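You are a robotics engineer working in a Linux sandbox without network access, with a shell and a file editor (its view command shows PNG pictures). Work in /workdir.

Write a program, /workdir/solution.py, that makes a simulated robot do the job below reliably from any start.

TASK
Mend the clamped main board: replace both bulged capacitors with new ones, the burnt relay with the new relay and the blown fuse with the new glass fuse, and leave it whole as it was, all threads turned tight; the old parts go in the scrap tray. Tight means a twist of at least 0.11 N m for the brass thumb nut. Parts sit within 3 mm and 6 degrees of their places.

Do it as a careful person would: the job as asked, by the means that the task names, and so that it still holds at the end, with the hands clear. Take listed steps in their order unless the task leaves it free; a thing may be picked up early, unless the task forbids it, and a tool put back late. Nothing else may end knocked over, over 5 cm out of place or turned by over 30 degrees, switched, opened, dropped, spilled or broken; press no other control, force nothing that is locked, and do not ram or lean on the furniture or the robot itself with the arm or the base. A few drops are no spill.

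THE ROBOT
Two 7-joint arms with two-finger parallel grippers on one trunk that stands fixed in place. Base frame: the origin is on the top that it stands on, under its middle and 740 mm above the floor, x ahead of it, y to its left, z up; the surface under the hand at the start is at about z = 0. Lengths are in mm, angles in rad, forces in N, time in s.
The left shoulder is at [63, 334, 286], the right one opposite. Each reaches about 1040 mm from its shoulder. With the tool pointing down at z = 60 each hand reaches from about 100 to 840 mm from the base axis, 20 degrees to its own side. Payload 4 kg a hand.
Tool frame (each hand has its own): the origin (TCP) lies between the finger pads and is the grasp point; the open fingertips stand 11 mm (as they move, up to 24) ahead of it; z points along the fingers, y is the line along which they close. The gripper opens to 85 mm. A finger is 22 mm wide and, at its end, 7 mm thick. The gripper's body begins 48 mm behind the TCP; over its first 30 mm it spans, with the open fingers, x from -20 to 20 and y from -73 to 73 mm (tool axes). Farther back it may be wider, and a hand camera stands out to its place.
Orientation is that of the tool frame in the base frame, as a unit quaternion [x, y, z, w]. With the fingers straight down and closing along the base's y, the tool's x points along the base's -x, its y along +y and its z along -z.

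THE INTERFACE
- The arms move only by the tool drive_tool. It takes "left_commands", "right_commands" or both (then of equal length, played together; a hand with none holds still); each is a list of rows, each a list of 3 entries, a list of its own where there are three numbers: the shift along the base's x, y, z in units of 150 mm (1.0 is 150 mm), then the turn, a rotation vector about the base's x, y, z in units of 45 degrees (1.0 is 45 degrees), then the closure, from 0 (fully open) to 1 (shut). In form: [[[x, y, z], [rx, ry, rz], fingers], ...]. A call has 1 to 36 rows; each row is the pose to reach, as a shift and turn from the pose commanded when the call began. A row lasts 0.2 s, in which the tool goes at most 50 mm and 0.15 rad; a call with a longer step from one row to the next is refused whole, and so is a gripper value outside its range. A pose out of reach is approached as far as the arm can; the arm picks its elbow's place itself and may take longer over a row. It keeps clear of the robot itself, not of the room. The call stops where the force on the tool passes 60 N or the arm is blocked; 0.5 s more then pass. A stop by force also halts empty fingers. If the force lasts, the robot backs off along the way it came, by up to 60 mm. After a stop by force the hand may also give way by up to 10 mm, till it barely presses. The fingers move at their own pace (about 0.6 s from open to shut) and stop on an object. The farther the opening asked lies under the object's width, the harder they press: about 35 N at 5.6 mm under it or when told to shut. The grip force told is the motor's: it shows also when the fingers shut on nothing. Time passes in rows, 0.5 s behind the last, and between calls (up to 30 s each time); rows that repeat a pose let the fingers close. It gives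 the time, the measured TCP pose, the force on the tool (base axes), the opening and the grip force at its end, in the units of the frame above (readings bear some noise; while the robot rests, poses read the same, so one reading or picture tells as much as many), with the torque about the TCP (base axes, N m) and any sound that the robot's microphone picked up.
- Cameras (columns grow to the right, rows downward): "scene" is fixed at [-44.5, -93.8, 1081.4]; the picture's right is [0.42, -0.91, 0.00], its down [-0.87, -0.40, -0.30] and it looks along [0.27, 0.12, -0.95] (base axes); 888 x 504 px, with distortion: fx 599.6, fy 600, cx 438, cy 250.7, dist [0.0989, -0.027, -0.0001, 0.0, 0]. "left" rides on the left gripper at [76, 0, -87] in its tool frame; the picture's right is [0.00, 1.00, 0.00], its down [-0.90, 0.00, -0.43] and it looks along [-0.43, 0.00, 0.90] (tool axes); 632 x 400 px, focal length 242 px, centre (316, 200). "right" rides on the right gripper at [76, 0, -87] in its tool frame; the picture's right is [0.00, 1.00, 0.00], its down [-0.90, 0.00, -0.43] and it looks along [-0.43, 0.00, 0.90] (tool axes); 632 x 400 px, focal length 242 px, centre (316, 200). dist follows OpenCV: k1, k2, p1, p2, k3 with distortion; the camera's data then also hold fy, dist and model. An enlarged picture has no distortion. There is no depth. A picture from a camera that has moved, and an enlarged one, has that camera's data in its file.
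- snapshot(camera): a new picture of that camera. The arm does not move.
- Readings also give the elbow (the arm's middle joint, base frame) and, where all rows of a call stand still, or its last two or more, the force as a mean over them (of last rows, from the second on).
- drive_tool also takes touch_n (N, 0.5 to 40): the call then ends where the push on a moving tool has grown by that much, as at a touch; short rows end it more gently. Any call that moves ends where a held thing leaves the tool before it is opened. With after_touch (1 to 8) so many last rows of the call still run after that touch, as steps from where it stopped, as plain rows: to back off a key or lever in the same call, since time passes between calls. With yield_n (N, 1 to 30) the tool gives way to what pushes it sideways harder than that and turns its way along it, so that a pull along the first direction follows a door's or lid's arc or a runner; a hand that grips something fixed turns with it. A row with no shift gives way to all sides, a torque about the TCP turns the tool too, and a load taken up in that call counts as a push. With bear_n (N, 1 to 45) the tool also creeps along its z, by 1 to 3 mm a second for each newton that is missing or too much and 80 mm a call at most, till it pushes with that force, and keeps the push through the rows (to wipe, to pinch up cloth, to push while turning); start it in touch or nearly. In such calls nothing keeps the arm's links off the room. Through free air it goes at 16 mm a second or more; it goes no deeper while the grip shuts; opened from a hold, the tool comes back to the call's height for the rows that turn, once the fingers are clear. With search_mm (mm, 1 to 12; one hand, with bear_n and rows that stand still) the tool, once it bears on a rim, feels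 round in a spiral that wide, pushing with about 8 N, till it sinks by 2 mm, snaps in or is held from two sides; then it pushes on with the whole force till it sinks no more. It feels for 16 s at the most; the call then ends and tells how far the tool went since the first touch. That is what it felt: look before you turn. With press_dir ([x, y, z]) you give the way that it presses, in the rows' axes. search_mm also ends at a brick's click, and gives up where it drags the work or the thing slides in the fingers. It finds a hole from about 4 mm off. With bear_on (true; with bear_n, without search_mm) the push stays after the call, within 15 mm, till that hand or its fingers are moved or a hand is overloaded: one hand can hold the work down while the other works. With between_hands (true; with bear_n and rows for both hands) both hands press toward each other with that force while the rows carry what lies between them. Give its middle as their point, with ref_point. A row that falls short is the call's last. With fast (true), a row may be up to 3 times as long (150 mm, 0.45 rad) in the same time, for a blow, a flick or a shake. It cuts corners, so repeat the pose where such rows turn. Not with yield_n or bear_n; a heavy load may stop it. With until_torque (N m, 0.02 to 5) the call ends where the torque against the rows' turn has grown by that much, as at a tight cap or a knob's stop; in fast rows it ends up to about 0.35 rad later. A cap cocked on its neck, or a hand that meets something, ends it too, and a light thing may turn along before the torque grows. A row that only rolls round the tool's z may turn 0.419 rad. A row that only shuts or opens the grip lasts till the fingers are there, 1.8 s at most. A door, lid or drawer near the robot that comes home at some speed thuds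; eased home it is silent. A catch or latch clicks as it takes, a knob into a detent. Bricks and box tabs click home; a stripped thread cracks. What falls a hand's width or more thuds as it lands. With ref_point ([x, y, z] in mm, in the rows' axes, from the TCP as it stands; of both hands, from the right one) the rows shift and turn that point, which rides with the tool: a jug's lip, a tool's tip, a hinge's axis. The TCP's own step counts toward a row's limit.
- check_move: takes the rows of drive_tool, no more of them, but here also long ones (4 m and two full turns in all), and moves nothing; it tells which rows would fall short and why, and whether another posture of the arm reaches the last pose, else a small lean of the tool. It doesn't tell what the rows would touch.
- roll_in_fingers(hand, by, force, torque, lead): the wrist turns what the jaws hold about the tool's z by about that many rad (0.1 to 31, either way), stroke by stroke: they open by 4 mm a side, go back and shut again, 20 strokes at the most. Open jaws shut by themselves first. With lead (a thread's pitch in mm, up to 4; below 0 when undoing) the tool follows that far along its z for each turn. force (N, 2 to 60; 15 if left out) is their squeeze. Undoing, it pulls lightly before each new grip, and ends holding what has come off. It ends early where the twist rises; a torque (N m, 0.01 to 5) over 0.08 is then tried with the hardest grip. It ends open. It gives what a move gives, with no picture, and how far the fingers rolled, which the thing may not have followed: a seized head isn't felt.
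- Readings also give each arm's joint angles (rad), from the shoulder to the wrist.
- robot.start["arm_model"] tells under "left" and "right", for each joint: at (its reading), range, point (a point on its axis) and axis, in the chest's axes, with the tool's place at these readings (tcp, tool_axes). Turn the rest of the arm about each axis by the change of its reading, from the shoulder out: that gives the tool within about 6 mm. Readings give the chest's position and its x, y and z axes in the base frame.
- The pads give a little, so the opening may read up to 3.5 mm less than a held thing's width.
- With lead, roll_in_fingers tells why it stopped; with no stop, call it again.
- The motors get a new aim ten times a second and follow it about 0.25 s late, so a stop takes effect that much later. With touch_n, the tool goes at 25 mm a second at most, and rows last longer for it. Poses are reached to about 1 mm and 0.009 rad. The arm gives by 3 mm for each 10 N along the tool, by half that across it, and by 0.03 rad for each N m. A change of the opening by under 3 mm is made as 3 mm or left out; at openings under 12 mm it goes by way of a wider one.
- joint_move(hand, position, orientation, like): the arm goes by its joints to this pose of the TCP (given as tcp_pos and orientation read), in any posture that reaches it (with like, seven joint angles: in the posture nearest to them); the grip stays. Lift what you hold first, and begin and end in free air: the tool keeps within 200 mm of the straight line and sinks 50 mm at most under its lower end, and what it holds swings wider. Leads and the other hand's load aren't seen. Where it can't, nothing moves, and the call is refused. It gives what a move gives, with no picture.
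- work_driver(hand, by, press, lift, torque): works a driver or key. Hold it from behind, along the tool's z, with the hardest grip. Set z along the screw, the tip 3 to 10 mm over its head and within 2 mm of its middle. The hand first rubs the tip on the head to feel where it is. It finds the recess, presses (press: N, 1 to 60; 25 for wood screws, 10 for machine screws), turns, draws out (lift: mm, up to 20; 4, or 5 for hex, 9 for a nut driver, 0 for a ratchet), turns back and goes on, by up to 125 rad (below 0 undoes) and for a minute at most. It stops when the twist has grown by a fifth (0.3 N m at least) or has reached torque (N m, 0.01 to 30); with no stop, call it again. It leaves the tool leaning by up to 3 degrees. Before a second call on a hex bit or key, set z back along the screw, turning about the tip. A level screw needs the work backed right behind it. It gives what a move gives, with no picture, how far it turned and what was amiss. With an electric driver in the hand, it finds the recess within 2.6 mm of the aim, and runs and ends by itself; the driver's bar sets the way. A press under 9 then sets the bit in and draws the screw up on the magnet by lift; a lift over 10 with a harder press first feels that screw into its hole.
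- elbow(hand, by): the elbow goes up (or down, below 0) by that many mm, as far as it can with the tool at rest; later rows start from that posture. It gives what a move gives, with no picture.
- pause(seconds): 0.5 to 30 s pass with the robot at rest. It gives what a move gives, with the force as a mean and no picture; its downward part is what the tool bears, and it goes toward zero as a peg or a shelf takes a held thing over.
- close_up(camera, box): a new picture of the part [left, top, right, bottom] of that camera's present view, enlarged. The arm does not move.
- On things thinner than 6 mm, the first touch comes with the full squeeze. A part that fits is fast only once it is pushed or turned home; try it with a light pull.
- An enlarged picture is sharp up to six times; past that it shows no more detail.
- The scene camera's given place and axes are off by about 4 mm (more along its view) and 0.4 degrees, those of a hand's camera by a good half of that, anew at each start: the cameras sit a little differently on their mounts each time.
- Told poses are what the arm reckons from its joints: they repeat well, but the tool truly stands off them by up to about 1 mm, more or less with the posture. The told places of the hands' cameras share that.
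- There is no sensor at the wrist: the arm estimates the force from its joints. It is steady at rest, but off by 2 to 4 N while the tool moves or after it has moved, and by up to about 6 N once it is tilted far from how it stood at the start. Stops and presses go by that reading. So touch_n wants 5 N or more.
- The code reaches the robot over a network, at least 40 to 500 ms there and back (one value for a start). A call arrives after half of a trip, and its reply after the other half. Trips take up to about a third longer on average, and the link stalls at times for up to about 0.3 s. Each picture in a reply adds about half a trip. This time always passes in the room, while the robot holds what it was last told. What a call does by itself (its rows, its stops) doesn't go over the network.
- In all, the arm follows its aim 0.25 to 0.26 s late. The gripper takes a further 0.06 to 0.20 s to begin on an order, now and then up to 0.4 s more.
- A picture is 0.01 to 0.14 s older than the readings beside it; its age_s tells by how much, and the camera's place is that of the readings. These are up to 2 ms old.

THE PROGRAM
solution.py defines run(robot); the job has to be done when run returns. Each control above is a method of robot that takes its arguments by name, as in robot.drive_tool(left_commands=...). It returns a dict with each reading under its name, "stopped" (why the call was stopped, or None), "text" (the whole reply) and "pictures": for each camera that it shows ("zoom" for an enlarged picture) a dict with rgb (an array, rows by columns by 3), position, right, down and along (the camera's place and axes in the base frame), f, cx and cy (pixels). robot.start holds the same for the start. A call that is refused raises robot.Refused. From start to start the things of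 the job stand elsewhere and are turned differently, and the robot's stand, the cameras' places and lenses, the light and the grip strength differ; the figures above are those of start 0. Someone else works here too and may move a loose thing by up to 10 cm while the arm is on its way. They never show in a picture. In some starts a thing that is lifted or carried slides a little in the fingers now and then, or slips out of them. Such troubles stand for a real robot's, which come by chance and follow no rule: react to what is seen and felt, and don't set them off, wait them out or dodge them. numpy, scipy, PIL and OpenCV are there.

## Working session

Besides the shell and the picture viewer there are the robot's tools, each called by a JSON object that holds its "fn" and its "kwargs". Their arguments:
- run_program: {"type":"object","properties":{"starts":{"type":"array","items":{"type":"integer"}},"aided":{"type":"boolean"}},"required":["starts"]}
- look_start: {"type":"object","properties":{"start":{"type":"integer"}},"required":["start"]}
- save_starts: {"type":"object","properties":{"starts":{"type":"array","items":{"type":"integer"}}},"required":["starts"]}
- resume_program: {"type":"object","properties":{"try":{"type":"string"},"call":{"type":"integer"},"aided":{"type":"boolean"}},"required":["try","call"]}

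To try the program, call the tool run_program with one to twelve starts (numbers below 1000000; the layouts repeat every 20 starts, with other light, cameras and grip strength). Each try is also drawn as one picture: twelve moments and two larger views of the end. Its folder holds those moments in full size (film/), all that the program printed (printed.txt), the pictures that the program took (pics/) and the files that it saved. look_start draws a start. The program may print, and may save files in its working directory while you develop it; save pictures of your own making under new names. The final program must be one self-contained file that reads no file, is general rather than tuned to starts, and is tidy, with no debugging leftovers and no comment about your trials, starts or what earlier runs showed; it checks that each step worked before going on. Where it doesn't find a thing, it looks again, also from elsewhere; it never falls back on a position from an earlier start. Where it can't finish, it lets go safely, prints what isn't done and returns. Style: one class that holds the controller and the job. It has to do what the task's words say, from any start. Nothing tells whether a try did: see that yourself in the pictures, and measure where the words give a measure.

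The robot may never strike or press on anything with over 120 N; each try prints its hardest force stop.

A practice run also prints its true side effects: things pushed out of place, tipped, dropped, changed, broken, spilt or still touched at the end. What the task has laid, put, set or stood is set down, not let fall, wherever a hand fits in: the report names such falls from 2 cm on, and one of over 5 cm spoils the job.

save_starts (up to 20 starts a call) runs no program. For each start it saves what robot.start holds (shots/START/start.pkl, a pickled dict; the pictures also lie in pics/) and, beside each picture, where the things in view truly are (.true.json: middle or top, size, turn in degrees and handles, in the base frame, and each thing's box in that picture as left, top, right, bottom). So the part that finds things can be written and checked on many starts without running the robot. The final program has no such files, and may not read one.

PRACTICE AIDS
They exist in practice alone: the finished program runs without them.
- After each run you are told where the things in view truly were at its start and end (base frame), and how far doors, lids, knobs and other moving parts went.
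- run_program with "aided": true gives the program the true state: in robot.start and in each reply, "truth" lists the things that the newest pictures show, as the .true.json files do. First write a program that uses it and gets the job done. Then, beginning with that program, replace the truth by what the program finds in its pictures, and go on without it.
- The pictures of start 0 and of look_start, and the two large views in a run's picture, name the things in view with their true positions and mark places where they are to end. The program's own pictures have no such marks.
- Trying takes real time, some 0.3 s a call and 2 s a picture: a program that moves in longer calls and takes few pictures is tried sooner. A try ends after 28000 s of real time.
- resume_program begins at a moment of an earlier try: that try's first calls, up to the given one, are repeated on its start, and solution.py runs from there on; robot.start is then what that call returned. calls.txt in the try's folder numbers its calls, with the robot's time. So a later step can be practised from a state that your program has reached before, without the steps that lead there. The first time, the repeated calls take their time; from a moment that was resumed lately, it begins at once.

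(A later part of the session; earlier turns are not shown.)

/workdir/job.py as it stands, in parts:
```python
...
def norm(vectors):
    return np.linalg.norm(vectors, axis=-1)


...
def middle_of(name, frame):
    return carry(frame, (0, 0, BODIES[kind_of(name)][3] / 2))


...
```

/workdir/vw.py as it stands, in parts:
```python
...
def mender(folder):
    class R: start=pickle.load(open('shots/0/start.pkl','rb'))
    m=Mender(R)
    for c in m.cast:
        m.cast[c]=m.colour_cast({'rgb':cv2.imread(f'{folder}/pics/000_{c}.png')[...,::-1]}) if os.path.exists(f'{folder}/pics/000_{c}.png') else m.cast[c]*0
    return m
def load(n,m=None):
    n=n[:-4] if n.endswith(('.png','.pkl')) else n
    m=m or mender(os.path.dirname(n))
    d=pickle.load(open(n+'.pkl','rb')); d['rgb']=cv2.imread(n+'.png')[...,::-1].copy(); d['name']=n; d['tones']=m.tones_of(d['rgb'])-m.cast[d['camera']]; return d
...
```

```bash
cd /workdir && cat src/p3_handling.py; cat dev.py d3.py build.py
```

```text
    # ---------------------------------------------------------------- grips

    @staticmethod
    def top_grips(name, frame, depth, headings=(90, -90)):
        """Grips from a standing part's top, with the fingertips so deep below it."""
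        half_x, _, _, height = BODIES[kind_of(name)]
        above = height - depth + fingertip(2 * half_x)
        return [(0.0, frame @ shift(z=above) @ turn("z", heading) @ DOWN) for heading in headings]

    @staticmethod
    def lying_grips(name, frame, by_foot):
        """Grips across a part that lies on its side: by its foot with the camera toward the pins, or by its middle."""
        kind = kind_of(name)
        half_x, half_y, radius, height = BODIES[kind]
        toward_foot = -frame[:3, 2]
        if radius:
            across = unit(np.cross((0, 0, -1), toward_foot))
        else:
            across = frame[:3, 0] if abs(frame[2, 0]) < 0.7 else frame[:3, 1]
            across = across * np.sign(across @ np.cross((0, 0, -1), toward_foot))
        depth = half_y if abs(frame[2, 0]) < 0.7 or radius else half_x
        along = FOOT_GRIP[kind] - 11 if by_foot else height / 2
        base = pose(carry(frame, (0, 0, along)), np.c_[toward_foot, across, np.cross(toward_foot, across)])
        pitches = (0, 20, -20, 40, -40) if not by_foot else (0, 15, 30) if radius else (0, 15)
        rolls, flips, grips = (0, 14, -14) if radius else (0,), (0,) if by_foot else (0, 180), []
        for pitch, roll, flip in product(pitches, rolls, flips):
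            reach = depth - 2.2 - (half_x + 13) * abs(np.sin(np.radians(roll))) - 11 * abs(np.sin(np.radians(pitch)))
            tool = base @ turn("x", roll) @ shift(z=reach) @ turn("y", -pitch) @ turn("z", flip)
            if not (roll and abs(pitch) > 20):
                grips.append((abs(pitch) / 20 + abs(roll) / 7, tool @ shift(z=-fingertip(2 * half_x))))
        return grips

    @staticmethod
    def fuse_grips(frame):
        """Slanted grips, so that only a corner of each finger dips between the clips; the camera is on top."""
        centre, grips = middle_of("fuse", frame), []
        for side, pitch, roll in product((1, -1), (45, 38), (0, 7, -7, 14, -14)):
            along = side * frame[:3, 2]
            across = unit(np.cross((0, 0, -1), along))
            base = pose(centre, np.c_[along, across, np.cross(along, across)]) @ turn("x", roll)
            slope = np.tan(np.radians(pitch))
            corner = shift(x=3.7 * (slope - 1 / slope), z=3.5)
            tool = base @ corner @ turn("y", pitch) @ shift(x=11, z=-fingertip(6))
            grips.append(((45 - pitch + abs(roll)) / 7, tool))
        return grips

    # ---------------------------------------------------------------- taking and putting

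    def rest(self, hand):
        """Takes an arm up and outward, out of the other's way."""
        if np.abs(self.joints(hand)[1:6] - RESTING).max() < 0.1:
            return
        shape = np.vstack([self.hand_shape(self.opening(hand)), self.load_shape(hand)])
        others = self.body(OTHER[hand])
        for outward in (0.45, 0.25, 0.1, -0.05, -0.2):
            joints = np.array([[-outward, *RESTING, np.clip(self.joints(hand)[6], -2, 2)]])
            gap, tools = self.arm_gaps(hand, joints, shape, others)
            if min(gap[0], self.gaps(self.placed(shape, tools), others=others).min()) > 4:
                if self.travel(hand, joints[0]):
                    return
        raise RuntimeError(f"the {hand} arm has no free way up")

    def work_with(self, hand):
        self.rest(OTHER[hand])

    @staticmethod
    def from_above(grips, height):
        return [(cost, [shift(z=height) @ tool, tool]) for cost, tool in grips]

    def can_take(self, hand, name, grips, width, skip=()):
        """Whether the hand can reach one of the grips, once the other hand is out of its way."""
        column = self.body(OTHER[hand])[:5]
        return any(self.postures(hand, self.from_above(grips, HOVER), width, [name, *skip], column, batches=3))

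    def close_on(self, hand, name, frame, width):
        """Shuts the fingers and takes the part on, if they stop at its width."""
        self.set_fingers(hand, 0)
        if not width - 4.5 < self.opening(hand) < width + 2:
            raise RuntimeError(f"the {hand} hand closed to {self.opening(hand)} mm on the {name}")
        grip = inverse(self.tool(hand)) @ frame
        self.things.pop(name, None)
        self.held[hand], self.grip_width[hand] = (name, grip), self.opening(hand)

    def reach_for(self, hand, name, grips, width, skip=()):
        """Brings the open fingers round a part, looking again on the way; grips(frame) lists the ways to hold it."""
        self.work_with(hand)
        self.set_fingers(hand, width)
        for _ in range(5):
            if name in self.astray:
                self.search(name)
                self.work_with(hand)
            options = self.from_above(grips(self.things[name]), HOVER)
            planned = self.approach(hand, options, skip=[name, *skip])[1]
            if not self.glance(hand, name):
                self.astray.add(name)
                continue
            tool = min((tool for _, tool in grips(self.things[name])), key=lambda tool: self.apart(tool, planned))
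            if self.apart(tool, planned) < 10:
                self.glide(hand, shift(z=HOVER) @ tool)
                self.glide(hand, shift(z=24) @ tool)
                self.drive(hand, tool, pace=5, touch_n=12)
                if not self.now["stopped"]:
                    self.settle(hand, tool, within=0.5)
                    return tool
                self.glide(hand, shift(z=HOVER) @ tool)
        raise RuntimeError(f"the {hand} hand could not get round the {name}")

    def take(self, hand, name, grips, width, skip=(), lift=HOVER):
        """Picks a part up, or pulls it out, and measures how it sits in the fingers."""
        margin = 9 if kind_of(name) == "fuse" else 12
        tool = self.reach_for(hand, name, grips, width + margin, skip)
        try:
            self.close_on(hand, name, self.things[name], width)
        except RuntimeError:
            self.set_fingers(hand, width + margin)
            self.glide(hand, shift(z=HOVER) @ tool)
            raise
        self.drive(hand, shift(z=14) @ tool, pace=3.5)
        self.glide(hand, shift(z=lift) @ tool)
        self.measure_hold(hand)

    def put(self, hand, places, skip=()):
        """Sets the held part down at the best of the places (cost, pose) and draws the hand back."""
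        name, grip = self.held[hand]
        width = self.grip_width[hand] + 12
        options = self.from_above([(cost, frame @ inverse(grip)) for cost, frame in places], HOVER)
        planned = self.approach(hand, options, width, skip)[1]
        self.measure_hold(hand)
        slid = self.held[hand][1]
        tool = shift(z=self.lowest(name, planned @ grip) - self.lowest(name, planned @ slid)) @ planned
        self.glide(hand, shift(z=22) @ tool)
        self.drive(hand, tool, pace=4, touch_n=8)
        self.release(hand, width)

    def release(self, hand, width, rise=HOVER):
        self.let_go(hand)
        self.set_fingers(hand, width)
        self.glide(hand, shift(z=rise) @ self.tool(hand))

    @staticmethod
    def lowest(name, frame):
        """The height of a part's lowest point."""
        kind = kind_of(name)
        half_x, half_y, radius, height = BODIES[kind]
        up = frame[2, :3]
        low = min(0, height * up[2]) - (half_x - radius) * abs(up[0]) - (half_y - radius) * abs(up[1])
        low -= radius * np.hypot(up[0], up[1])
        if kind in PINS:
            low = min(low, *(up @ (x, y, -PIN_LENGTH) for x, y in PINS[kind]))
        return frame[2, 3] + low

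    def clear_places(self, name, resting, near, headings):
        """Places (cost, pose) on the open bench for a part that rests as in the given pose, the best first."""
        centre = middle_of(name, resting)
        level = shift(-centre[0], -centre[1], 0.6 - self.lowest(name, resting)) @ resting
        spots = carry(self.board, [(x, y, 0) for x in range(-160, 400, 30) for y in range(-570, 330, 30)])
        ways = list(product(spots[(spots[:, 0] > 130) & (spots[:, 0] < 600)], headings))
        frames = np.array([shift(*spot) @ turn("z", heading) @ level for spot, heading in ways])
        balls = self.placed(self.part_shape(name), frames)
        columns = np.vstack([self.body(hand)[:2] for hand in OTHER])
        room = self.gaps(balls + [0, 0, 0, 20], ["bench", name], columns).min(axis=1)
        costs = np.array([norm(spot[:2] - near[:2]) / 150 + abs(heading) / 180 for spot, heading in ways])
        costs += np.maximum(0, 35 - room) / 20
        for other, frame in self.things.items():
            if other != name and frame[2, 3] < 30:
                costs += np.maximum(0, 110 - norm(balls[:, :, :2] - frame[:2, 3]).min(axis=1)) / 25
        return [(costs[i], frames[i]) for i in np.argsort(costs) if room[i] > 3]

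    def put_aside(self, hand, resting):
        """Sets the held part on a clear spot of the bench, any way round, resting as in the given pose."""
        name = self.held[hand][0]
        self.put(hand, self.clear_places(name, resting, self.tool(hand)[:3, 3], (0, 45, -45, 90, -90, 180))[:200])

    def scrap(self, hand):
        """Lays the held part in the tray."""
        name, grip = self.held[hand]
        places = []
        for (crowding, spot), heading, slant in product(self.tray_spots(hand), range(0, 360, 45), (45, 25, 60, 0)):
            for roll in (0, 180):
                tool = turn("z", heading) @ turn("y", slant) @ turn("z", roll) @ DOWN
                frame = tool @ grip
                centre = middle_of(name, frame)
                tips = carry(tool, [(x, 0, fingertip(self.grip_width[hand])) for x in (-11, 11)])
                floor = min(self.lowest(name, frame), tips[:, 2].min() - 1.5)
                frame = shift(spot[0] - centre[0], spot[1] - centre[1], spot[2] + 1 - floor) @ frame
                places.append((crowding + (middle_of(name, frame)[2] - spot[2]) / 8, frame))
        self.put(hand, places)
        del self.things[name]

    # ---------------------------------------------------------------- turning a part upright

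    def fetch(self, name):
        """Gets a new part into the right hand, held by its top."""
        kind = kind_of(name)
        if self.held[RIGHT]:
            return
        if not self.held[LEFT]:
            if name in self.astray:
                self.search(name)
            if self.things[name][2, 2] > 0.9:
                return self.take(RIGHT, name, lambda frame: self.top_grips(name, frame, TOP_GRIP[kind]), 2 * BODIES[kind][0])
            width = 2 * BODIES[kind][0]
            if abs(self.things[name][2, 0]) > 0.7 and kind == "relay" or not self.can_take(
                    LEFT, name, self.lying_grips(name, self.things[name], True), width + 12):
                self.move_into_the_open(name)
            self.take(LEFT, name, lambda frame: self.lying_grips(name, frame, True), width)
        self.hand_over(name)

    def take_lying(self, name):
        """Picks a lying part up by its middle with whichever hand can; returns that hand."""
        width = 2 * BODIES[kind_of(name)][0]
        for hand in (RIGHT, LEFT):
            if self.can_take(hand, name, self.lying_grips(name, self.things[name], False), width + 12):
                self.take(hand, name, lambda frame: self.lying_grips(name, frame, False), width)
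                return hand
        raise RuntimeError(f"no hand can get at the {name}")

    def move_into_the_open(self, name):
        """Lays a part where the left hand can take it by its foot."""
        resting = self.things[name]
        hand = self.take_lying(name)
        axis = resting[:3, 2]
        flat = pose(axes=Rotation.align_vectors([unit(axis * [1, 1, 0])], [axis])[0].as_matrix()) @ resting
        width, places = 2 * BODIES[kind_of(name)][0] + 12, []
        for cost, frame in self.clear_places(name, flat, self.tool(hand)[:3, 3], (0, 60, -60, 120, -120, 180)):
            if len(places) < 15 and self.can_take(LEFT, name, self.lying_grips(name, frame, True)[:1], width):
                places.append((cost, frame))
        self.put(hand, places)

    def hand_over(self, name):
        """The left hand holds a part out by its foot, and the right hand takes it by its top."""
        kind = kind_of(name)
        width = 2 * BODIES[kind][0]
        self.set_fingers(RIGHT, width + 12)
        self.meet(name)
        self.measure_hold(LEFT)
        for _ in range(2):
            frame = self.sight_in_hand(RIGHT, LEFT)
            tool = min((tool for _, tool in self.top_grips(name, frame, TOP_GRIP[kind])),
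                       key=lambda tool: self.apart(tool, self.tool(RIGHT)))
            self.glide(RIGHT, tool @ shift(z=-TOP_GRIP[kind] - 12))
        self.drive(RIGHT, tool, pace=4, touch_n=12)
        self.settle(RIGHT, tool, within=0.5)
        self.close_on(RIGHT, name, frame, width)
        self.held[LEFT] = None
        self.set_fingers(LEFT, width + 14)
        self.glide(LEFT, self.tool(LEFT) @ shift(z=-HOVER))
        self.measure_hold(RIGHT)

    def meet(self, name):
        """Brings both hands to a place where the right one can take the left one's part; low down if possible."""
        kind, grip = kind_of(name), self.held[LEFT][1]
        width = 2 * BODIES[kind][0] + 12
        slant = np.degrees(np.arccos(grip[2, 2]))
        here, meetings = self.tool(LEFT)[:3, 3], []
        spots = [(cost, *frame[:2, 3], z) for cost, frame in self.clear_places(name, np.eye(4), here, [0])[:60]
                 for z in (75, 110, 150, 200)]
        spots += [(3.0, *carry(self.board, (x, y, z))) for x, y, z in product((0, 60), (-200, -100, 0), (170, 230))]
        for _ in range(700):
            cost, x, y, z = spots[self.random.integers(len(spots))]
            lean = self.random.uniform(-20, 20) - (180 - slant) / 2
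            tool = turn("z", self.random.uniform(0, 360)) @ turn("x", self.random.normal(0, 12)) @ turn("y", lean) @ DOWN
            tool = shift(*((x, y, z) - middle_of(name, tool @ grip))) @ tool
            meetings.append((cost + z / 40, tool))

        def takings(tool):
            return [(0.0, [top @ shift(z=-HOVER), top]) for _, top in self.top_grips(name, tool @ grip, TOP_GRIP[kind])]

        def in_reach(tool):
            tracks = np.array([poses for _, poses in takings(tool)])
            span = norm(carry(tracks, [(0, 0, -309)])[:, :, 0] - self.arms[RIGHT]["points"][1])
            return 260 < span.min() and span.max() < 715

        options = [(cost, [tool, tool @ shift(z=-HOVER)]) for cost, tool in meetings if in_reach(tool)]
        tried = set()
        for index, giving, _ in self.postures(LEFT, options, width, slack=10, batches=20):
            if index in tried:
                continue
            tried.add(index)
            giver = self.body(LEFT, giving)
            giver = giver[giver[:, 3] > 12]
            for _, taking, _ in self.postures(RIGHT, takings(options[index][1][0]), width, others=giver, slack=3):
                if self.travel(LEFT, giving) and self.travel(RIGHT, taking):
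                    return
                break
        raise RuntimeError(f"the hands find no place to pass the {name}")

import json, pickle, time, base64, zlib, traceback
class Dev(Mender):
    tag='x'
    def __init__(s,robot):
        s.calls=0; s.npic=0; s.t0=time.time(); s.logf=open('log.txt','w'); super().__init__(robot)
    def log(s,*a):
        with np.printoptions(precision=2,suppress=True,linewidth=200):
            print(f"[{s.calls} t={s.now['t']:.0f} r={time.time()-s.t0:.0f}]",*a,file=s.logf,flush=True)
    def call(s,control,**k):
        s.calls+=1; r=super().call(control,**k)
        ex=[l for l in r['text'].split('\n') if l and not l.startswith(('t:','left','right','chest'))]
        if control not in('snapshot','close_up'):
            h=k.get('hand') or ('left' if 'left_commands' in k else 'right')
            n=len(k.get(h+'_commands',[]))
            s.log('  ',control[:5],h[0],n,np.array(r[h+'_tcp_pos']),'F',np.array(r[h+'_wrist_force']),'Tz',r[h+'_wrist_torque'][2],'op',r[h+'_opening'],'q',np.array(r[h+'_joint angles']),('STOP '+r['stopped']) if r['stopped'] else '',*ex)
        return r
    def keep(s,view,tag=None):
        if view is None: return None
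        s.npic+=1; n=f'v{s.npic:03d}_{tag or s.tag}'.replace(' ','_')
        cv2.imwrite(n+'.png',view['rgb'][...,::-1])
        d={k:v for k,v in view.items() if k in('camera','told','dist','pose','focal','centre')}
        d.update(tool={h:s.tool(h) for h in OTHER},opening={h:s.opening(h) for h in OTHER},joints={h:s.joints(h) for h in OTHER},held=dict(s.held),things=dict(s.things),board=s.board)
        pickle.dump(d,open(n+'.pkl','wb')); s.log('pic',n); return view
    def look(s,c): return s.keep(super().look(c))
    def enlarge(s,*a,**k): return s.keep(super().enlarge(*a,**k))
    def truth(s,name): return [t for t in s.now.get('truth',[]) if t['name']==name]
def leaflet_solid(c,yaw):
    F=shift(c[0],c[1])@turn('z',yaw+90)@shift(x=-96.5)
    return [solid(F@turn('y',27),0,8,-210,210,0,298),solid(F,60,193,-210,210,0,110)]
def box(frame,hx,hy,z0,z1): return carry(frame,list(product((-hx,hx),(-hy,hy),(z0,z1))))
def run(robot):
    s=Dev(robot); T={}
    oc=s.call
    def call(c,**k):
        r=oc(c,**k)
        for t in r.get('truth',[]): T[(t['name'],tuple(t.get('centre',t.get('top'))))]=t
        return r
    s.call=call
    os_=s.search
    def search(n): s.tag=n; t=s.now['t']; os_(n); s.log('FOUND',n,s.now['t']-t,middle_of(n,s.things[n]),s.things[n][:3,2],s.things[n][:3,0])
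    s.search=search
    ob=s.best_pose
    def bp(v,k,m): r=ob(v,k,m); s.log('best',k,len(v),m,r[1]); return r
    s.best_pose=bp
    try: s.set_up()
    except Exception: traceback.print_exc(limit=-3)
    pickle.dump(dict(things=s.things,solids=s.solids,board=s.board,seats=s.seats,mount_error=s.mount_error,truth=list(T.values()),now={k:v for k,v in s.now.items() if k!='pictures'}),open('state.pkl','wb'))
    print('calls',s.calls,'t',s.now['t'],'real',round(time.time()-s.t0))
import sys,glob
t=''.join(open(f).read() for f in sorted(glob.glob('src/p*.py')))
open('job.py','w').write(t)
for f in sys.argv[1:]: t+='\n'+open(f).read()
open('solution.py','w').write(t)
```

```bash
cd /workdir; ls runs; for d in runs/013*; do echo $d; grep -E "FOUND|best" $d/log.txt; done; cat vw.py | head -80
```

```text
002_start0
004_start0
005_start0
006_start0
007_start0
008_start0
009_start0
010_start0
010_start20
010_start40
011_start102
011_start106
011_start107
011_start109
011_start113
011_start116
012_start2
013_start200
013_start202
013_start209
runs/013_start200
[29 t=89 r=141] best tray 1 [358.98 277.51   9.91] 0.9690646
[29 t=89 r=141] FOUND tray 18.299999999999997 [374.68 279.89   9.73] [ 0.04 -0.03  1.  ] [ 1.    0.01 -0.04]
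[35 t=94 r=152] best foam 1 [360.85 277.9    9.54] 0.62588483
[41 t=111 r=176] best foam 1 [ 266.41 -230.48    7.67] 0.9291266
[41 t=111 r=176] FOUND foam 22.10000000000001 [ 277.9  -231.3     6.56] [-0.01 -0.08  1.  ] [1.   0.   0.01]
[53 t=132 r=213] best capacitor 2 [ 131.15 -271.29   12.83] 0.81872326
[53 t=132 r=213] FOUND first new capacitor 21.099999999999994 [ 132.17 -272.37   12.24] [-0.74 -0.67  0.01] [-0.67  0.74  0.01]
[62 t=148 r=241] best capacitor 2 [ 131.92 -271.18   14.69] 0.8217304
[62 t=148 r=241] FOUND second new capacitor 15.0 [ 131.42 -272.5    11.28] [-0.74 -0.67  0.01] [-0.67  0.74  0.02]
[72 t=168 r=270] best relay 3 [ 198.24 -134.36    9.17] 0.6616392
[72 t=168 r=270] FOUND new relay 20.19999999999999 [ 197.26 -134.85    8.59] [ 0.39 -0.91 -0.09] [-0.91 -0.38 -0.14]
runs/013_start202
[29 t=85 r=136] best tray 1 [312.48 326.73  10.61] 0.97367454
[29 t=85 r=136] FOUND tray 18.299999999999997 [321.16 333.32  10.26] [0. 0. 1.] [ 1.  0. -0.]
[34 t=87 r=142] best foam 1 [313.58 327.14   9.95] 0.6324612
[36 t=92 r=150] best foam 1 [ 216.01 -179.07    5.51] 0.9263094
[36 t=92 r=150] FOUND foam 6.700000000000003 [ 226.77 -179.7     4.95] [-0.03 -0.09  1.  ] [1.   0.   0.03]
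[45 t=102 r=176] best capacitor 2 [  87.32 -160.41   12.69] 0.8631547
[45 t=102 r=176] FOUND first new capacitor 10.299999999999997 [  89.54 -161.52   11.04] [ 0.57 -0.82  0.  ] [-0.82 -0.57  0.02]
[52 t=117 r=204] best capacitor 2 [  87.79 -160.68   13.6 ] 0.8601835
[52 t=117 r=204] FOUND second new capacitor 14.399999999999991 [  89.4  -161.24   11.24] [ 0.56 -0.83 -0.02] [-0.83 -0.56  0.01]
[65 t=148 r=250] best relay 3 [ 98.03 -57.38   7.73] 0.86753434
[65 t=148 r=250] FOUND new relay 31.5 [ 98.36 -57.14   7.77] [-0.33  0.94 -0.06] [ 0.94  0.32 -0.14]
runs/013_start209
[30 t=76 r=131] best tray 1 [315.49 280.91  10.79] 0.9444768
[30 t=76 r=131] FOUND tray 14.400000000000006 [319.41 279.29  11.16] [0. 0. 1.] [ 1.  0. -0.]
[35 t=79 r=140] best foam 1 [314.24 282.34  10.4 ] 0.6641969
[35 t=79 r=140] FOUND foam 2.5999999999999943 [298.11 266.06  18.22] [-0.85  0.12  0.51] [0.49 0.52 0.7 ]
[44 t=90 r=167] best capacitor 2 [250.64 130.02  22.88] 0.010675201
[49 t=107 r=197] best capacitor 2 [ 122.69 -135.82   11.55] 0.867354
[49 t=107 r=197] FOUND first new capacitor 28.200000000000003 [ 120.93 -135.49   10.74] [-0.88  0.47  0.02] [0.47 0.88 0.02]
[56 t=123 r=227] best capacitor 2 [ 122.92 -135.71   12.74] 0.89210176
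[56 t=123 r=227] FOUND second new capacitor 16.099999999999994 [ 120.97 -135.42   10.54] [-0.88  0.47  0.03] [0.47 0.88 0.02]
[65 t=144 r=259] best relay 3 [190.75 -59.67  94.32] 0.3308505
[71 t=163 r=290] best relay 3 [189.39 118.97  92.23] 0.5455022
[81 t=190 r=330] best relay 3 [189.41 -59.4   90.68] 0.5294574
[89 t=209 r=363] best relay 3 [190.62 118.31  94.57] 0.27934387
[101 t=239 r=405] best relay 3 [122.81  13.11  65.  ] 0.0108720185
[113 t=263 r=442] best relay 3 [186.67 -58.13  84.93] 0.5289719
[120 t=278 r=464] best relay 3 [79.9  24.79  0.42] 0.119025186
[138 t=320 r=527] best relay 3 [189.24 119.77  90.78] 0.47586596
import pickle,cv2,numpy as np,glob,json,os
from job import *
np.set_printoptions(precision=2,suppress=True,linewidth=200)
def mender(folder):
    class R: start=pickle.load(open('shots/0/start.pkl','rb'))
    m=Mender(R)
    for c in m.cast:
        m.cast[c]=m.colour_cast({'rgb':cv2.imread(f'{folder}/pics/000_{c}.png')[...,::-1]}) if os.path.exists(f'{folder}/pics/000_{c}.png') else m.cast[c]*0
    return m
def load(n,m=None):
    n=n[:-4] if n.endswith(('.png','.pkl')) else n
    m=m or mender(os.path.dirname(n))
    d=pickle.load(open(n+'.pkl','rb')); d['rgb']=cv2.imread(n+'.png')[...,::-1].copy(); d['name']=n; d['tones']=m.tones_of(d['rgb'])-m.cast[d['camera']]; return d
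def plane(v,F,u0,u1,w0,w1,res,step=10,gain=1):
    U,W=np.meshgrid(np.arange(u0,u1,res),np.arange(w0,w1,res)); uv=Mender.project(v,carry(F,np.stack([U,W,0*U],-1))).astype(np.float32)
    im=cv2.remap(v['rgb'],uv[...,0],uv[...,1],1); im=np.clip(im.astype(float)*gain,0,255).astype(np.uint8); o=im.copy()
    for k in range(-(-u0//step)*step,u1,step): c=int((k-u0)/res); cv2.line(o,(c,0),(c,9999),(0,255,255),1); cv2.putText(im,str(k),(c,10),0,.33,(255,255,0))
    for k in range(-(-w0//step)*step,w1,step): c=int((k-w0)/res); cv2.line(o,(0,c),(9999,c),(0,255,255),1); cv2.putText(im,str(k),(0,c),0,.33,(255,255,0))
    return cv2.addWeighted(im,.8,o,.2,0)
def grid(ims,cols,out='v/a.png',scale=1):
    h=max(i.shape[0] for i in ims); w=max(i.shape[1] for i in ims); o=np.zeros((-(-len(ims)//cols)*h,cols*w,3),np.uint8)
    for k,i in enumerate(ims): o[k//cols*h:k//cols*h+i.shape[0],k%cols*w:k%cols*w+i.shape[1]]=i
    if scale!=1: o=cv2.resize(o,None,fx=scale,fy=scale,interpolation=cv2.INTER_AREA)
    cv2.imwrite(out,o[...,::-1])
def dots(im,px,col=(0,255,0),r=1):
    for u in np.reshape(px,(-1,2)): cv2.circle(im,(int(u[0]*16),int(u[1]*16)),r*16,col,-1,cv2.LINE_AA,4)
    return im
def overlay(m,v,kind,F,crop=None,gain=1):
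    im=np.clip(v['rgb']*float(gain),0,255).astype(np.uint8).copy(); P,n,s=m.edges_of(v,kind,F); u=m.project(v,carry(F,P)); dots(im,u)
    dots(im,m.project(v,carry(F,[(0,0,-6)])),(255,0,0),3); dots(im,m.project(v,carry(F,[(-BODIES[kind][0],0,BODIES[kind][3])])),(255,0,255),3)
    if crop:
        c=(u.min(0)+u.max(0))/2; r=max(np.ptp(u,axis=0).max()*.62,10); M=np.array([[crop/2/r,0,crop/2-c[0]*crop/2/r],[0,crop/2/r,crop/2-c[1]*crop/2/r]])
        im=cv2.warpAffine(im,M,(crop,crop),flags=cv2.INTER_LINEAR)
    return im
def calibrated(f):
    m=mender(f)
    for h in OTHER:
        V=[load(x,m) for x in sorted(glob.glob(f+f'/v*cal_{h}.png'))]
        if V: G=V[0]['board']@shift(z=COVER_TOP-47.5); m.found=m.calibrate(h,[(v,m.read_dots(v,G)) for v in V],G)
    return m
def loadc(x,m): v=load(x,m); v['pose']=v['told']@m.mount_error.get(v['camera'],np.eye(4)); return v
def text(im,s): cv2.putText(im,s,(3,12),0,.42,(255,255,0)); return im
def compare(m,v,kind,F,size=150,mid=None):
    eye,rays,col,cnt=m.patch(v,kind,middle_of(kind,F) if mid is None else mid); r=m.render(kind,F,eye,rays)
    return cv2.resize((np.dstack([r,col,col*0+(1-cnt)*.5])*255).astype(np.uint8),(size,size))
```

```bash
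cd /workdir && grep -nE "pic|best" runs/013_start209/log.txt | sed -n '1,200p' | awk '{print $1,$2,$4,$5,$6}' | tr '\n' ';' | cut -c1-3000; cat mont.py; ls shots; cat layouts.py | head -40
```

```text
1:[1 t=0 pic v001_x ;4:[4 t=17 pic v002_x ;5:[5 t=17 pic v003_x ;7:[7 t=21 pic v004_x ;8:[8 t=21 pic v005_x ;10:[10 t=32 pic v006_x ;12:[12 t=38 pic v007_x ;13:[13 t=38 pic v008_x ;18:[18 t=48 pic v009_x ;19:[19 t=48 pic v010_x ;21:[21 t=54 pic v011_x ;22:[22 t=54 pic v012_x ;24:[24 t=62 pic v013_x ;25:[25 t=62 pic v014_x ;26:[26 t=62 pic v015_tray ;27:[27 t=62 pic v016_tray ;28:[28 t=62 pic v017_tray ;30:[30 t=76 pic v018_tray ;31:[30 t=76 best tray 1;33:[31 t=76 pic v019_foam ;34:[32 t=76 pic v020_foam ;35:[33 t=76 pic v021_foam ;37:[35 t=79 pic v022_foam ;38:[35 t=79 best foam 1;40:[36 t=79 pic v023_foam ;41:[37 t=79 pic v024_foam ;42:[38 t=79 pic v025_first_new_capacitor ;43:[39 t=79 pic v026_first_new_capacitor ;44:[40 t=79 pic v027_first_new_capacitor ;46:[42 t=84 pic v028_first_new_capacitor ;48:[44 t=90 pic v029_first_new_capacitor ;49:[44 t=90 best capacitor 2;52:[47 t=103 pic v030_first_new_capacitor ;54:[49 t=107 pic v031_first_new_capacitor ;55:[49 t=107 best capacitor 2;57:[50 t=107 pic v032_second_new_capacitor ;58:[51 t=107 pic v033_second_new_capacitor ;59:[52 t=107 pic v034_second_new_capacitor ;61:[54 t=119 pic v035_second_new_capacitor ;63:[56 t=123 pic v036_second_new_capacitor ;64:[56 t=123 best capacitor 2;66:[57 t=123 pic v037_new_relay ;67:[58 t=123 pic v038_new_relay ;68:[59 t=123 pic v039_new_relay ;70:[61 t=136 pic v040_new_relay ;72:[63 t=142 pic v041_new_relay ;74:[65 t=144 pic v042_new_relay ;75:[65 t=144 best relay 3;77:[67 t=154 pic v043_new_relay ;79:[69 t=161 pic v044_new_relay ;81:[71 t=163 pic v045_new_relay ;82:[71 t=163 best relay 3;84:[73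 t=171 pic v046_new_relay ;86:[75 t=174 pic v047_new_relay ;88:[77 t=181 pic v048_new_relay ;90:[79 t=188 pic v049_new_relay ;92:[81 t=190 pic v050_new_relay ;93:[81 t=190 best relay 3;95:[83 t=196 pic v051_new_relay ;97:[85 t=200 pic v052_new_relay ;99:[87 t=207 pic v053_new_relay ;101:[89 t=209 pic v054_new_relay ;102:[89 t=209 best relay 3;104:[91 t=216 pic v055_new_relay ;108:[95 t=225 pic v056_new_relay ;110:[97 t=229 pic v057_new_relay ;112:[99 t=236 pic v058_new_relay ;114:[101 t=239 pic v059_new_relay ;115:[101 t=239 best relay 3;118:[104 t=247 pic v060_new_relay ;121:[107 t=253 pic v061_new_relay ;123:[109 t=256 pic v062_new_relay ;125:[111 t=261 pic v063_new_relay ;127:[113 t=263 pic v064_new_relay ;128:[113 t=263 best relay 3;130:[115 t=268 pic v065_new_relay ;133:[118 t=275 pic v066_new_relay ;135:[120 t=278 pic v067_new_relay ;136:[120 t=278 best relay 3;138:[122 t=282 pic v068_new_relay ;142:[126 t=293 pic v069_new_relay ;147:[131 t=304 pic v070_new_relay ;150:[134 t=311 pic v071_new_relay ;152:[136 t=318 pic v072_new_relay ;154:[138 t=320 pic v073_new_relay ;155:[138 t=320 best relay 3;
import sys
from PIL import Image, ImageDraw
def mont(files,out,cols=2,w=None):
    ims=[Image.open(f).convert('RGB') for f in files]
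    if w: ims=[i.resize((w,int(i.height*w/i.width)),Image.LANCZOS) for i in ims]
    W=max(i.width for i in ims);H=max(i.height for i in ims)
    m=Image.new('RGB',(W*cols,H*((len(ims)+cols-1)//cols)))
    for k,(i,f) in enumerate(zip(ims,files)):
        ImageDraw.Draw(i).text((3,3),'/'.join(f.split('/')[-2:]),fill=(255,255,0))
        m.paste(i,((k%cols)*W,(k//cols)*H))
    m.save(out)
if __name__=='__main__':
    a=sys.argv[1:]
    mont(a[3:],a[0],int(a[1]),int(a[2]) or None)
0
1
10
1000
1001
11
12
13
14
15
16
17
18
19
2
20
21
22
23
24
25
26
27
28
29
3
32
35
38
4
40
41
42
5
50012
50015
6
7
8
9
LAYOUTS={0: {'c': [240.0, 30.0], 'leaf': ([516.0, -33.0], -98.0), 'parts': [('capacitor', [309.0, -311.0, 11.0], 36.0), ('capacitor', [134.0, -269.0, 11.0], 42.0), ('relay', [196.0, -131.0, 7.0], 106.0)]}, 1: {'c': [290.0, 130.0], 'leaf': ([620.0, 28.0], -88.0), 'parts': [('capacitor', [469.0, -77.0, 11.0], 155.0), ('capacitor', [158.0, -30.0, 11.0], 28.0), ('relay', [377.0, -66.0, 7.0], -126.0)]}, 2: {'c': [190.0, 80.0], 'leaf': ([497.0, 15.0], -82.0), 'parts': [('capacitor', [318.0, -220.0, 11.0], -88.0), ('capacitor', [88.0, -160.0, 11.0], 125.0), ('relay', [100.0, -61.0, 7.0], -79.0)]}, 3: {'c': [240.0, 80.0], 'leaf': ([537.0, -10.0], -91.0), 'parts': [('capacitor', [126.0, -8.0, 11.0], -33.0), ('capacitor', [108.0, -70.0, 11.0], -129.0), ('relay', [292.0, -261.0, 7.0], -105.0)]}, 4: {'c': [240.0, 30.0], 'leaf': ([526.0, -18.0], -95.0), 'parts': [('capacitor', [153.0, -261.0, 11.0], -93.0), ('capacitor', [206.0, -302.0, 11.0], -117.0), ('relay', [446.0, -269.0, 7.0], -130.0)]}, 5: {'c': [290.0, 30.0], 'leaf': ([571.0, -23.0], -89.0), 'parts': [('capacitor', [363.0, -184.0, 11.0], -17.0), ('capacitor', [470.0, -280.0, 11.0], -177.0), ('relay', [157.0, 39.0, 7.0], 165.0)]}, 6: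 {'c': [290.0, 80.0], 'leaf': ([621.0, 4.0], -90.0), 'parts': [('capacitor', [486.0, -91.0, 11.0], -89.0), ('capacitor', [292.0, -101.0, 11.0], 111.0), ('relay', [345.0, -103.0, 7.0], -6.0)]}, 7: {'c': [290.0, 180.0], 'leaf': ([584.0, 40.0], -84.0), 'parts': [('capacitor', [164.0, -2.0, 11.0], 85.0), ('capacitor', [196.0, -154.0, 11.0], -27.0), ('relay', [202.0, 115.0, 7.0], 118.0)]}, 8: {'c': [240.0, 30.0], 'leaf': ([571.0, 22.0], -91.0), 'parts': [('capacitor', [323.0, -180.0, 11.0], -144.0), ('capacitor', [155.0, -75.0, 11.0], 76.0), ('relay', [416.0, -70.0, 7.0], -116.0)]}, 9: {'c': [190.0, 30.0], 'leaf': ([519.0, -30.0], -90.0), 'parts': [('capacitor', [124.0, -136.0, 11.0], -28.0), ('capacitor', [386.0, -262.0, 11.0], 127.0), ('relay', [83.0, 21.0, 7.0], -80.0)]}, 10: {'c': [240.0, 30.0], 'leaf': ([558.0, -33.0], -93.0), 'parts': [('capacitor', [312.0, -290.0, 11.0], -105.0), ('capacitor', [124.0, -99.0, 11.0], 81.0), ('relay', [409.0, -68.0, 7.0], 176.0)]}, 11: {'c': [240.0, 80.0], 'leaf': ([498.0, -1.0], -88.0), 'parts': [('capacitor', [136.0, -248.0, 11.0], -88.0), ('capacitor', [190.0, -233.0, 11.0], 123.0), ('relay', [103.0, 14.0, 7.0], 128.0)]}, 12: {'c': [190.0, 80.0], 'leaf': ([468.0, 25.0], -78.0), 'parts': [('capacitor', [107.0, -146.0, 11.0], -156.0), ('relay', [98.0, -234.0, 7.0], 35.0), ('capacitor', [65, -68, 11], 0)]}, 13: {'c': [240.0, 30.0], 'leaf': ([572.0, 84.0], -91.0), 'parts': [('capacitor', [445.0, -247.0, 11.0], 5.0), ('capacitor', [292.0, -190.0, 11.0], 88.0), ('relay', [195.0, -126.0, 7.0], -63.0)]}, 14: {'c': [290.0, 30.0], 'leaf': ([619.0, -44.0], -89.0), 'parts': [('capacitor', [469.0, -59.0, 11.0], -22.0), ('capacitor', [182.0, -246.0, 11.0], -144.0), ('relay', [327.0, -172.0, 7.0], -65.0)]}, 15: {'c': [190.0, 130.0], 'leaf': ([482.0,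 49.0], -81.0), 'parts': [('capacitor', [55.0, 119.0, 11.0], -136.0), ('capacitor', [315.0, -203.0, 11.0], 150.0), ('relay', [156.0, -194.0, 7.0], -22.0)]}, 16: {'c': [240.0, 30.0], 'leaf': ([538.0, -14.0], -89.0), 'parts': [('capacitor', [293.0, -137.0, 14.0], -42.0), ('capacitor', [98.0, -122.0, 11.0], 121.0), ('relay', [445.0, -269.0, 7.0], 122.0)]}, 17: {'c': [290.0, 80.0], 'leaf': ([619.0, 35.0], -90.0), 'parts': [('capacitor', [156.0, 39.0, 11.0], 135.0), ('capacitor', [478.0, -73.0, 11.0], 29.0), ('relay', [295.0, -223.0, 7.0], 172.0)]}, 18: {'c': [290.0, 130.0], 'leaf': ([541.0, 60.0], -89.0), 'parts': [('capacitor', [297.0, -73.0, 11.0], -41.0), ('capacitor', [211.0, -1.0, 11.0], -93.0), ('relay', [173.0, 71.0, 7.0], -83.0)]}, 19: {'c': [290.0, 80.0], 'leaf': ([588.0, -60.0], -82.0), 'parts': [('capacitor', [155.0, 56.0, 11.0], 165.0), ('capacitor', [207.0, -114.0, 11.0], -78.0), ('relay', [248.0, -268.0, 7.0], -167.0)]}}
```

```bash
cd /workdir && R=runs/013_start209; python3 mont.py v/a.png 3 520 $R/v065*.png $R/v066*.png $R/v067*.png $R/v060*.png $R/v061*.png $R/v022*.png; ls $R | head -20 | tr '\n' ' '
```

```text
calls.txt film film.png log.txt pics printed.txt solution.py state.pkl v001_x.pkl v001_x.png v002_x.pkl v002_x.png v003_x.pkl v003_x.png v004_x.pkl v004_x.png v005_x.pkl v005_x.png v006_x.pkl v006_x.png 
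```

View /workdir/v/a.png

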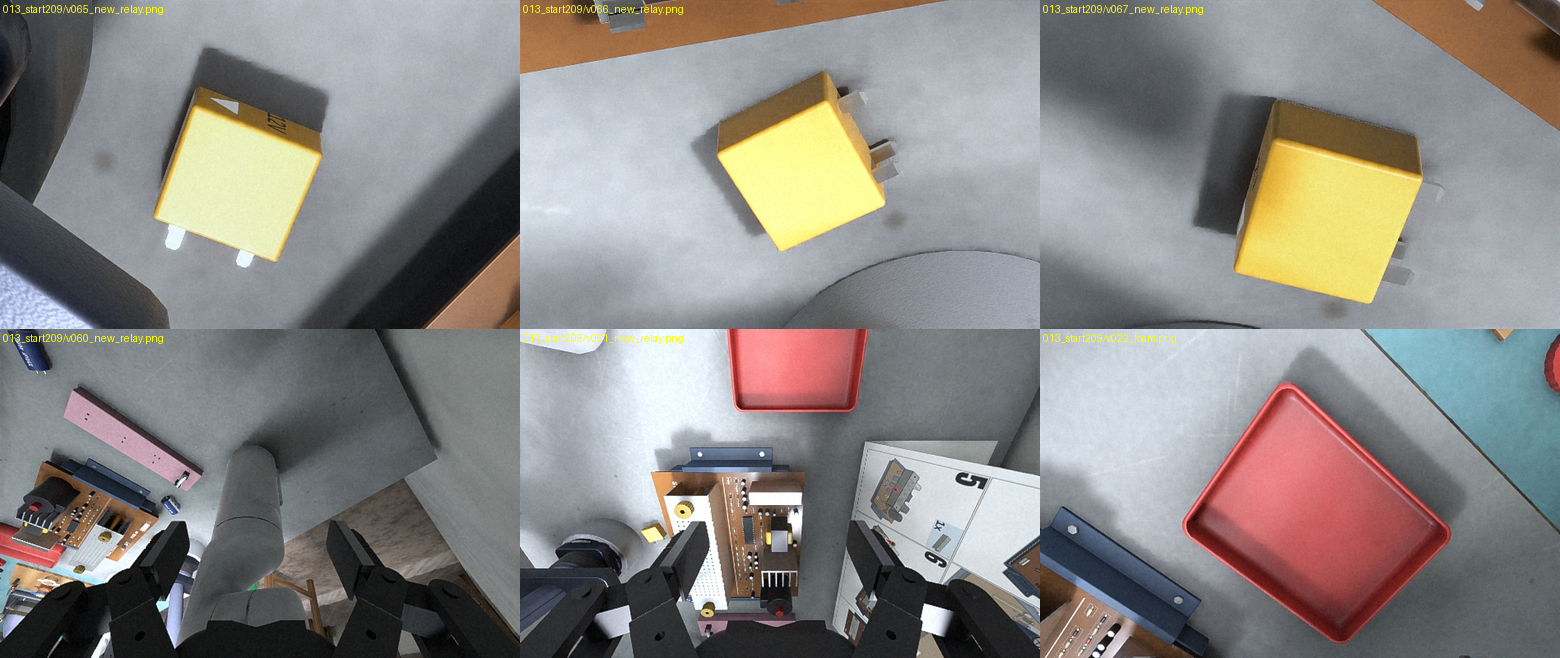

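```bash
cd /workdir && nproc; grep -l roll_in runs/*/calls.txt; grep -h roll_in runs/*/calls.txt | head; tail -n 12 runs/011_start106/printed.txt | cut -c1-600; cat > t1.py <<'E'
from vw import *
m=mender('runs/013_start209')
for n,pts in (('v065_new_relay',[(290,220),(300,130),(250,250)]),('v066_new_relay',[(340,200),(300,130)]),('v067_new_relay',[(370,270),(370,160)])):
    v=load('runs/013_start209/'+n,m)
    for x,y in pts:
        t=v['tones'][y,x]; print(n,v['rgb'][y,x],t,np.degrees(np.arctan2(t[1],t[0])),norm(t[:2]))
print(m.cast)
for r in ('200','202','209'):
    S=pickle.load(open(f'runs/013_start{r}/state.pkl','rb')); print(r,S['board'][:3,3],S['things']['new fuse'][:3,3],middle_of('fuse',S['things']['new fuse']))
    for t in S['truth']:
        if any(k in t['name'] for k in('fuse','tray','foam')): print('  ',{k:v for k,v in t.items() if k!='box'})
E
python3 t1.py
```

```text
2
runs/004_start0/calls.txt
6 78.4 s roll_in_fingers
FAIL survey the right hand has no free way
FAIL hold cover the cover slipped out of the right hand
calls 147 t 382.9 real 519
v065_new_relay [235 241 192] [ 0.01 -0.24  5.51] -87.32915 0.24049467
v065_new_relay [117  86  43] [ 0.31 -0.64  4.54] -64.31675 0.71087855
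v065_new_relay [235 240 191] [ 0.01 -0.24  5.51] -87.26855 0.23718458
v066_new_relay [255 255 153] [ 0.04 -0.51  5.56] -85.586716 0.5108306
v066_new_relay [122  98  58] [ 0.25 -0.48  4.64] -62.189655 0.54364055
v067_new_relay [249 234 126] [ 0.09 -0.63  5.47] -81.38443 0.6336321
v067_new_relay [104  79  46] [ 0.29 -0.53  4.45] -61.4408 0.60339534
{'scene': array([0., 0., 0.], dtype=float32), 'right': array([-0.04,  0.01,  0.  ], dtype=float32), 'left': array([-0.  , -0.02,  0.  ], dtype=float32)}
200 [239.9   28.96   0.  ] [ 192.08 -214.95   28.03] [ 192.15 -230.89   26.67]
   {'name': 'glass fuse', 'centre': [194.0, -230.0, 31.0], 'size': [32.0, 6.0, 6.0], 'yaw': -90.0, 'tilt': 11, 'foot_top_z': [27.0, 35.0]}
   {'name': 'blown fuse', 'centre': [191.0, 30.0, 46.0], 'size': [32.0, 6.0, 6.0], 'yaw': -90.0, 'tilt': 0, 'foot_top_z': [43.0, 49.0]}
   {'name': 'scrap tray', 'centre': [370.0, 280.0, 14.0], 'size': [120.0, 150.0, 28.0], 'yaw': -90.0, 'tilt': 0, 'foot_top_z': [0.0, 28.0]}
202 [189.48  81.03   0.  ] [ 140.72 -163.2    25.36] [ 140.76 -179.13   23.91]
   {'name': 'glass fuse', 'centre': [144.0, -180.0, 31.0], 'size': [32.0, 6.0, 6.0], 'yaw': -90.0, 'tilt': 11, 'foot_top_z': [27.0, 35.0]}
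   {'name': 'blown fuse', 'centre': [141.0, 80.0, 46.0], 'size': [32.0, 6.0, 6.0], 'yaw': -90.0, 'tilt': 0, 'foot_top_z': [43.0, 49.0]}
   {'name': 'scrap tray', 'centre': [320.0, 330.0, 14.0], 'size': [120.0, 150.0, 28.0], 'yaw': -90.0, 'tilt': 0, 'foot_top_z': [0.0, 28.0]}
209 [189.26  29.63   0.  ] [234.87 239.98 -40.21] [237.74 226.43 -32.2 ]
   {'name': 'glass fuse', 'centre': [144.0, -230.0, 31.0], 'size': [32.0, 6.0, 6.0], 'yaw': -90.0, 'tilt': 11, 'foot_top_z': [27.0, 35.0]}
   {'name': 'blown fuse', 'centre': [141.0, 30.0, 46.0], 'size': [32.0, 6.0, 6.0], 'yaw': -90.0, 'tilt': 0, 'foot_top_z': [43.0, 49.0]}
   {'name': 'scrap tray', 'centre': [320.0, 280.0, 14.0], 'size': [120.0, 150.0, 28.0], 'yaw': -90.0, 'tilt': 0, 'foot_top_z': [0.0, 28.0]}
```

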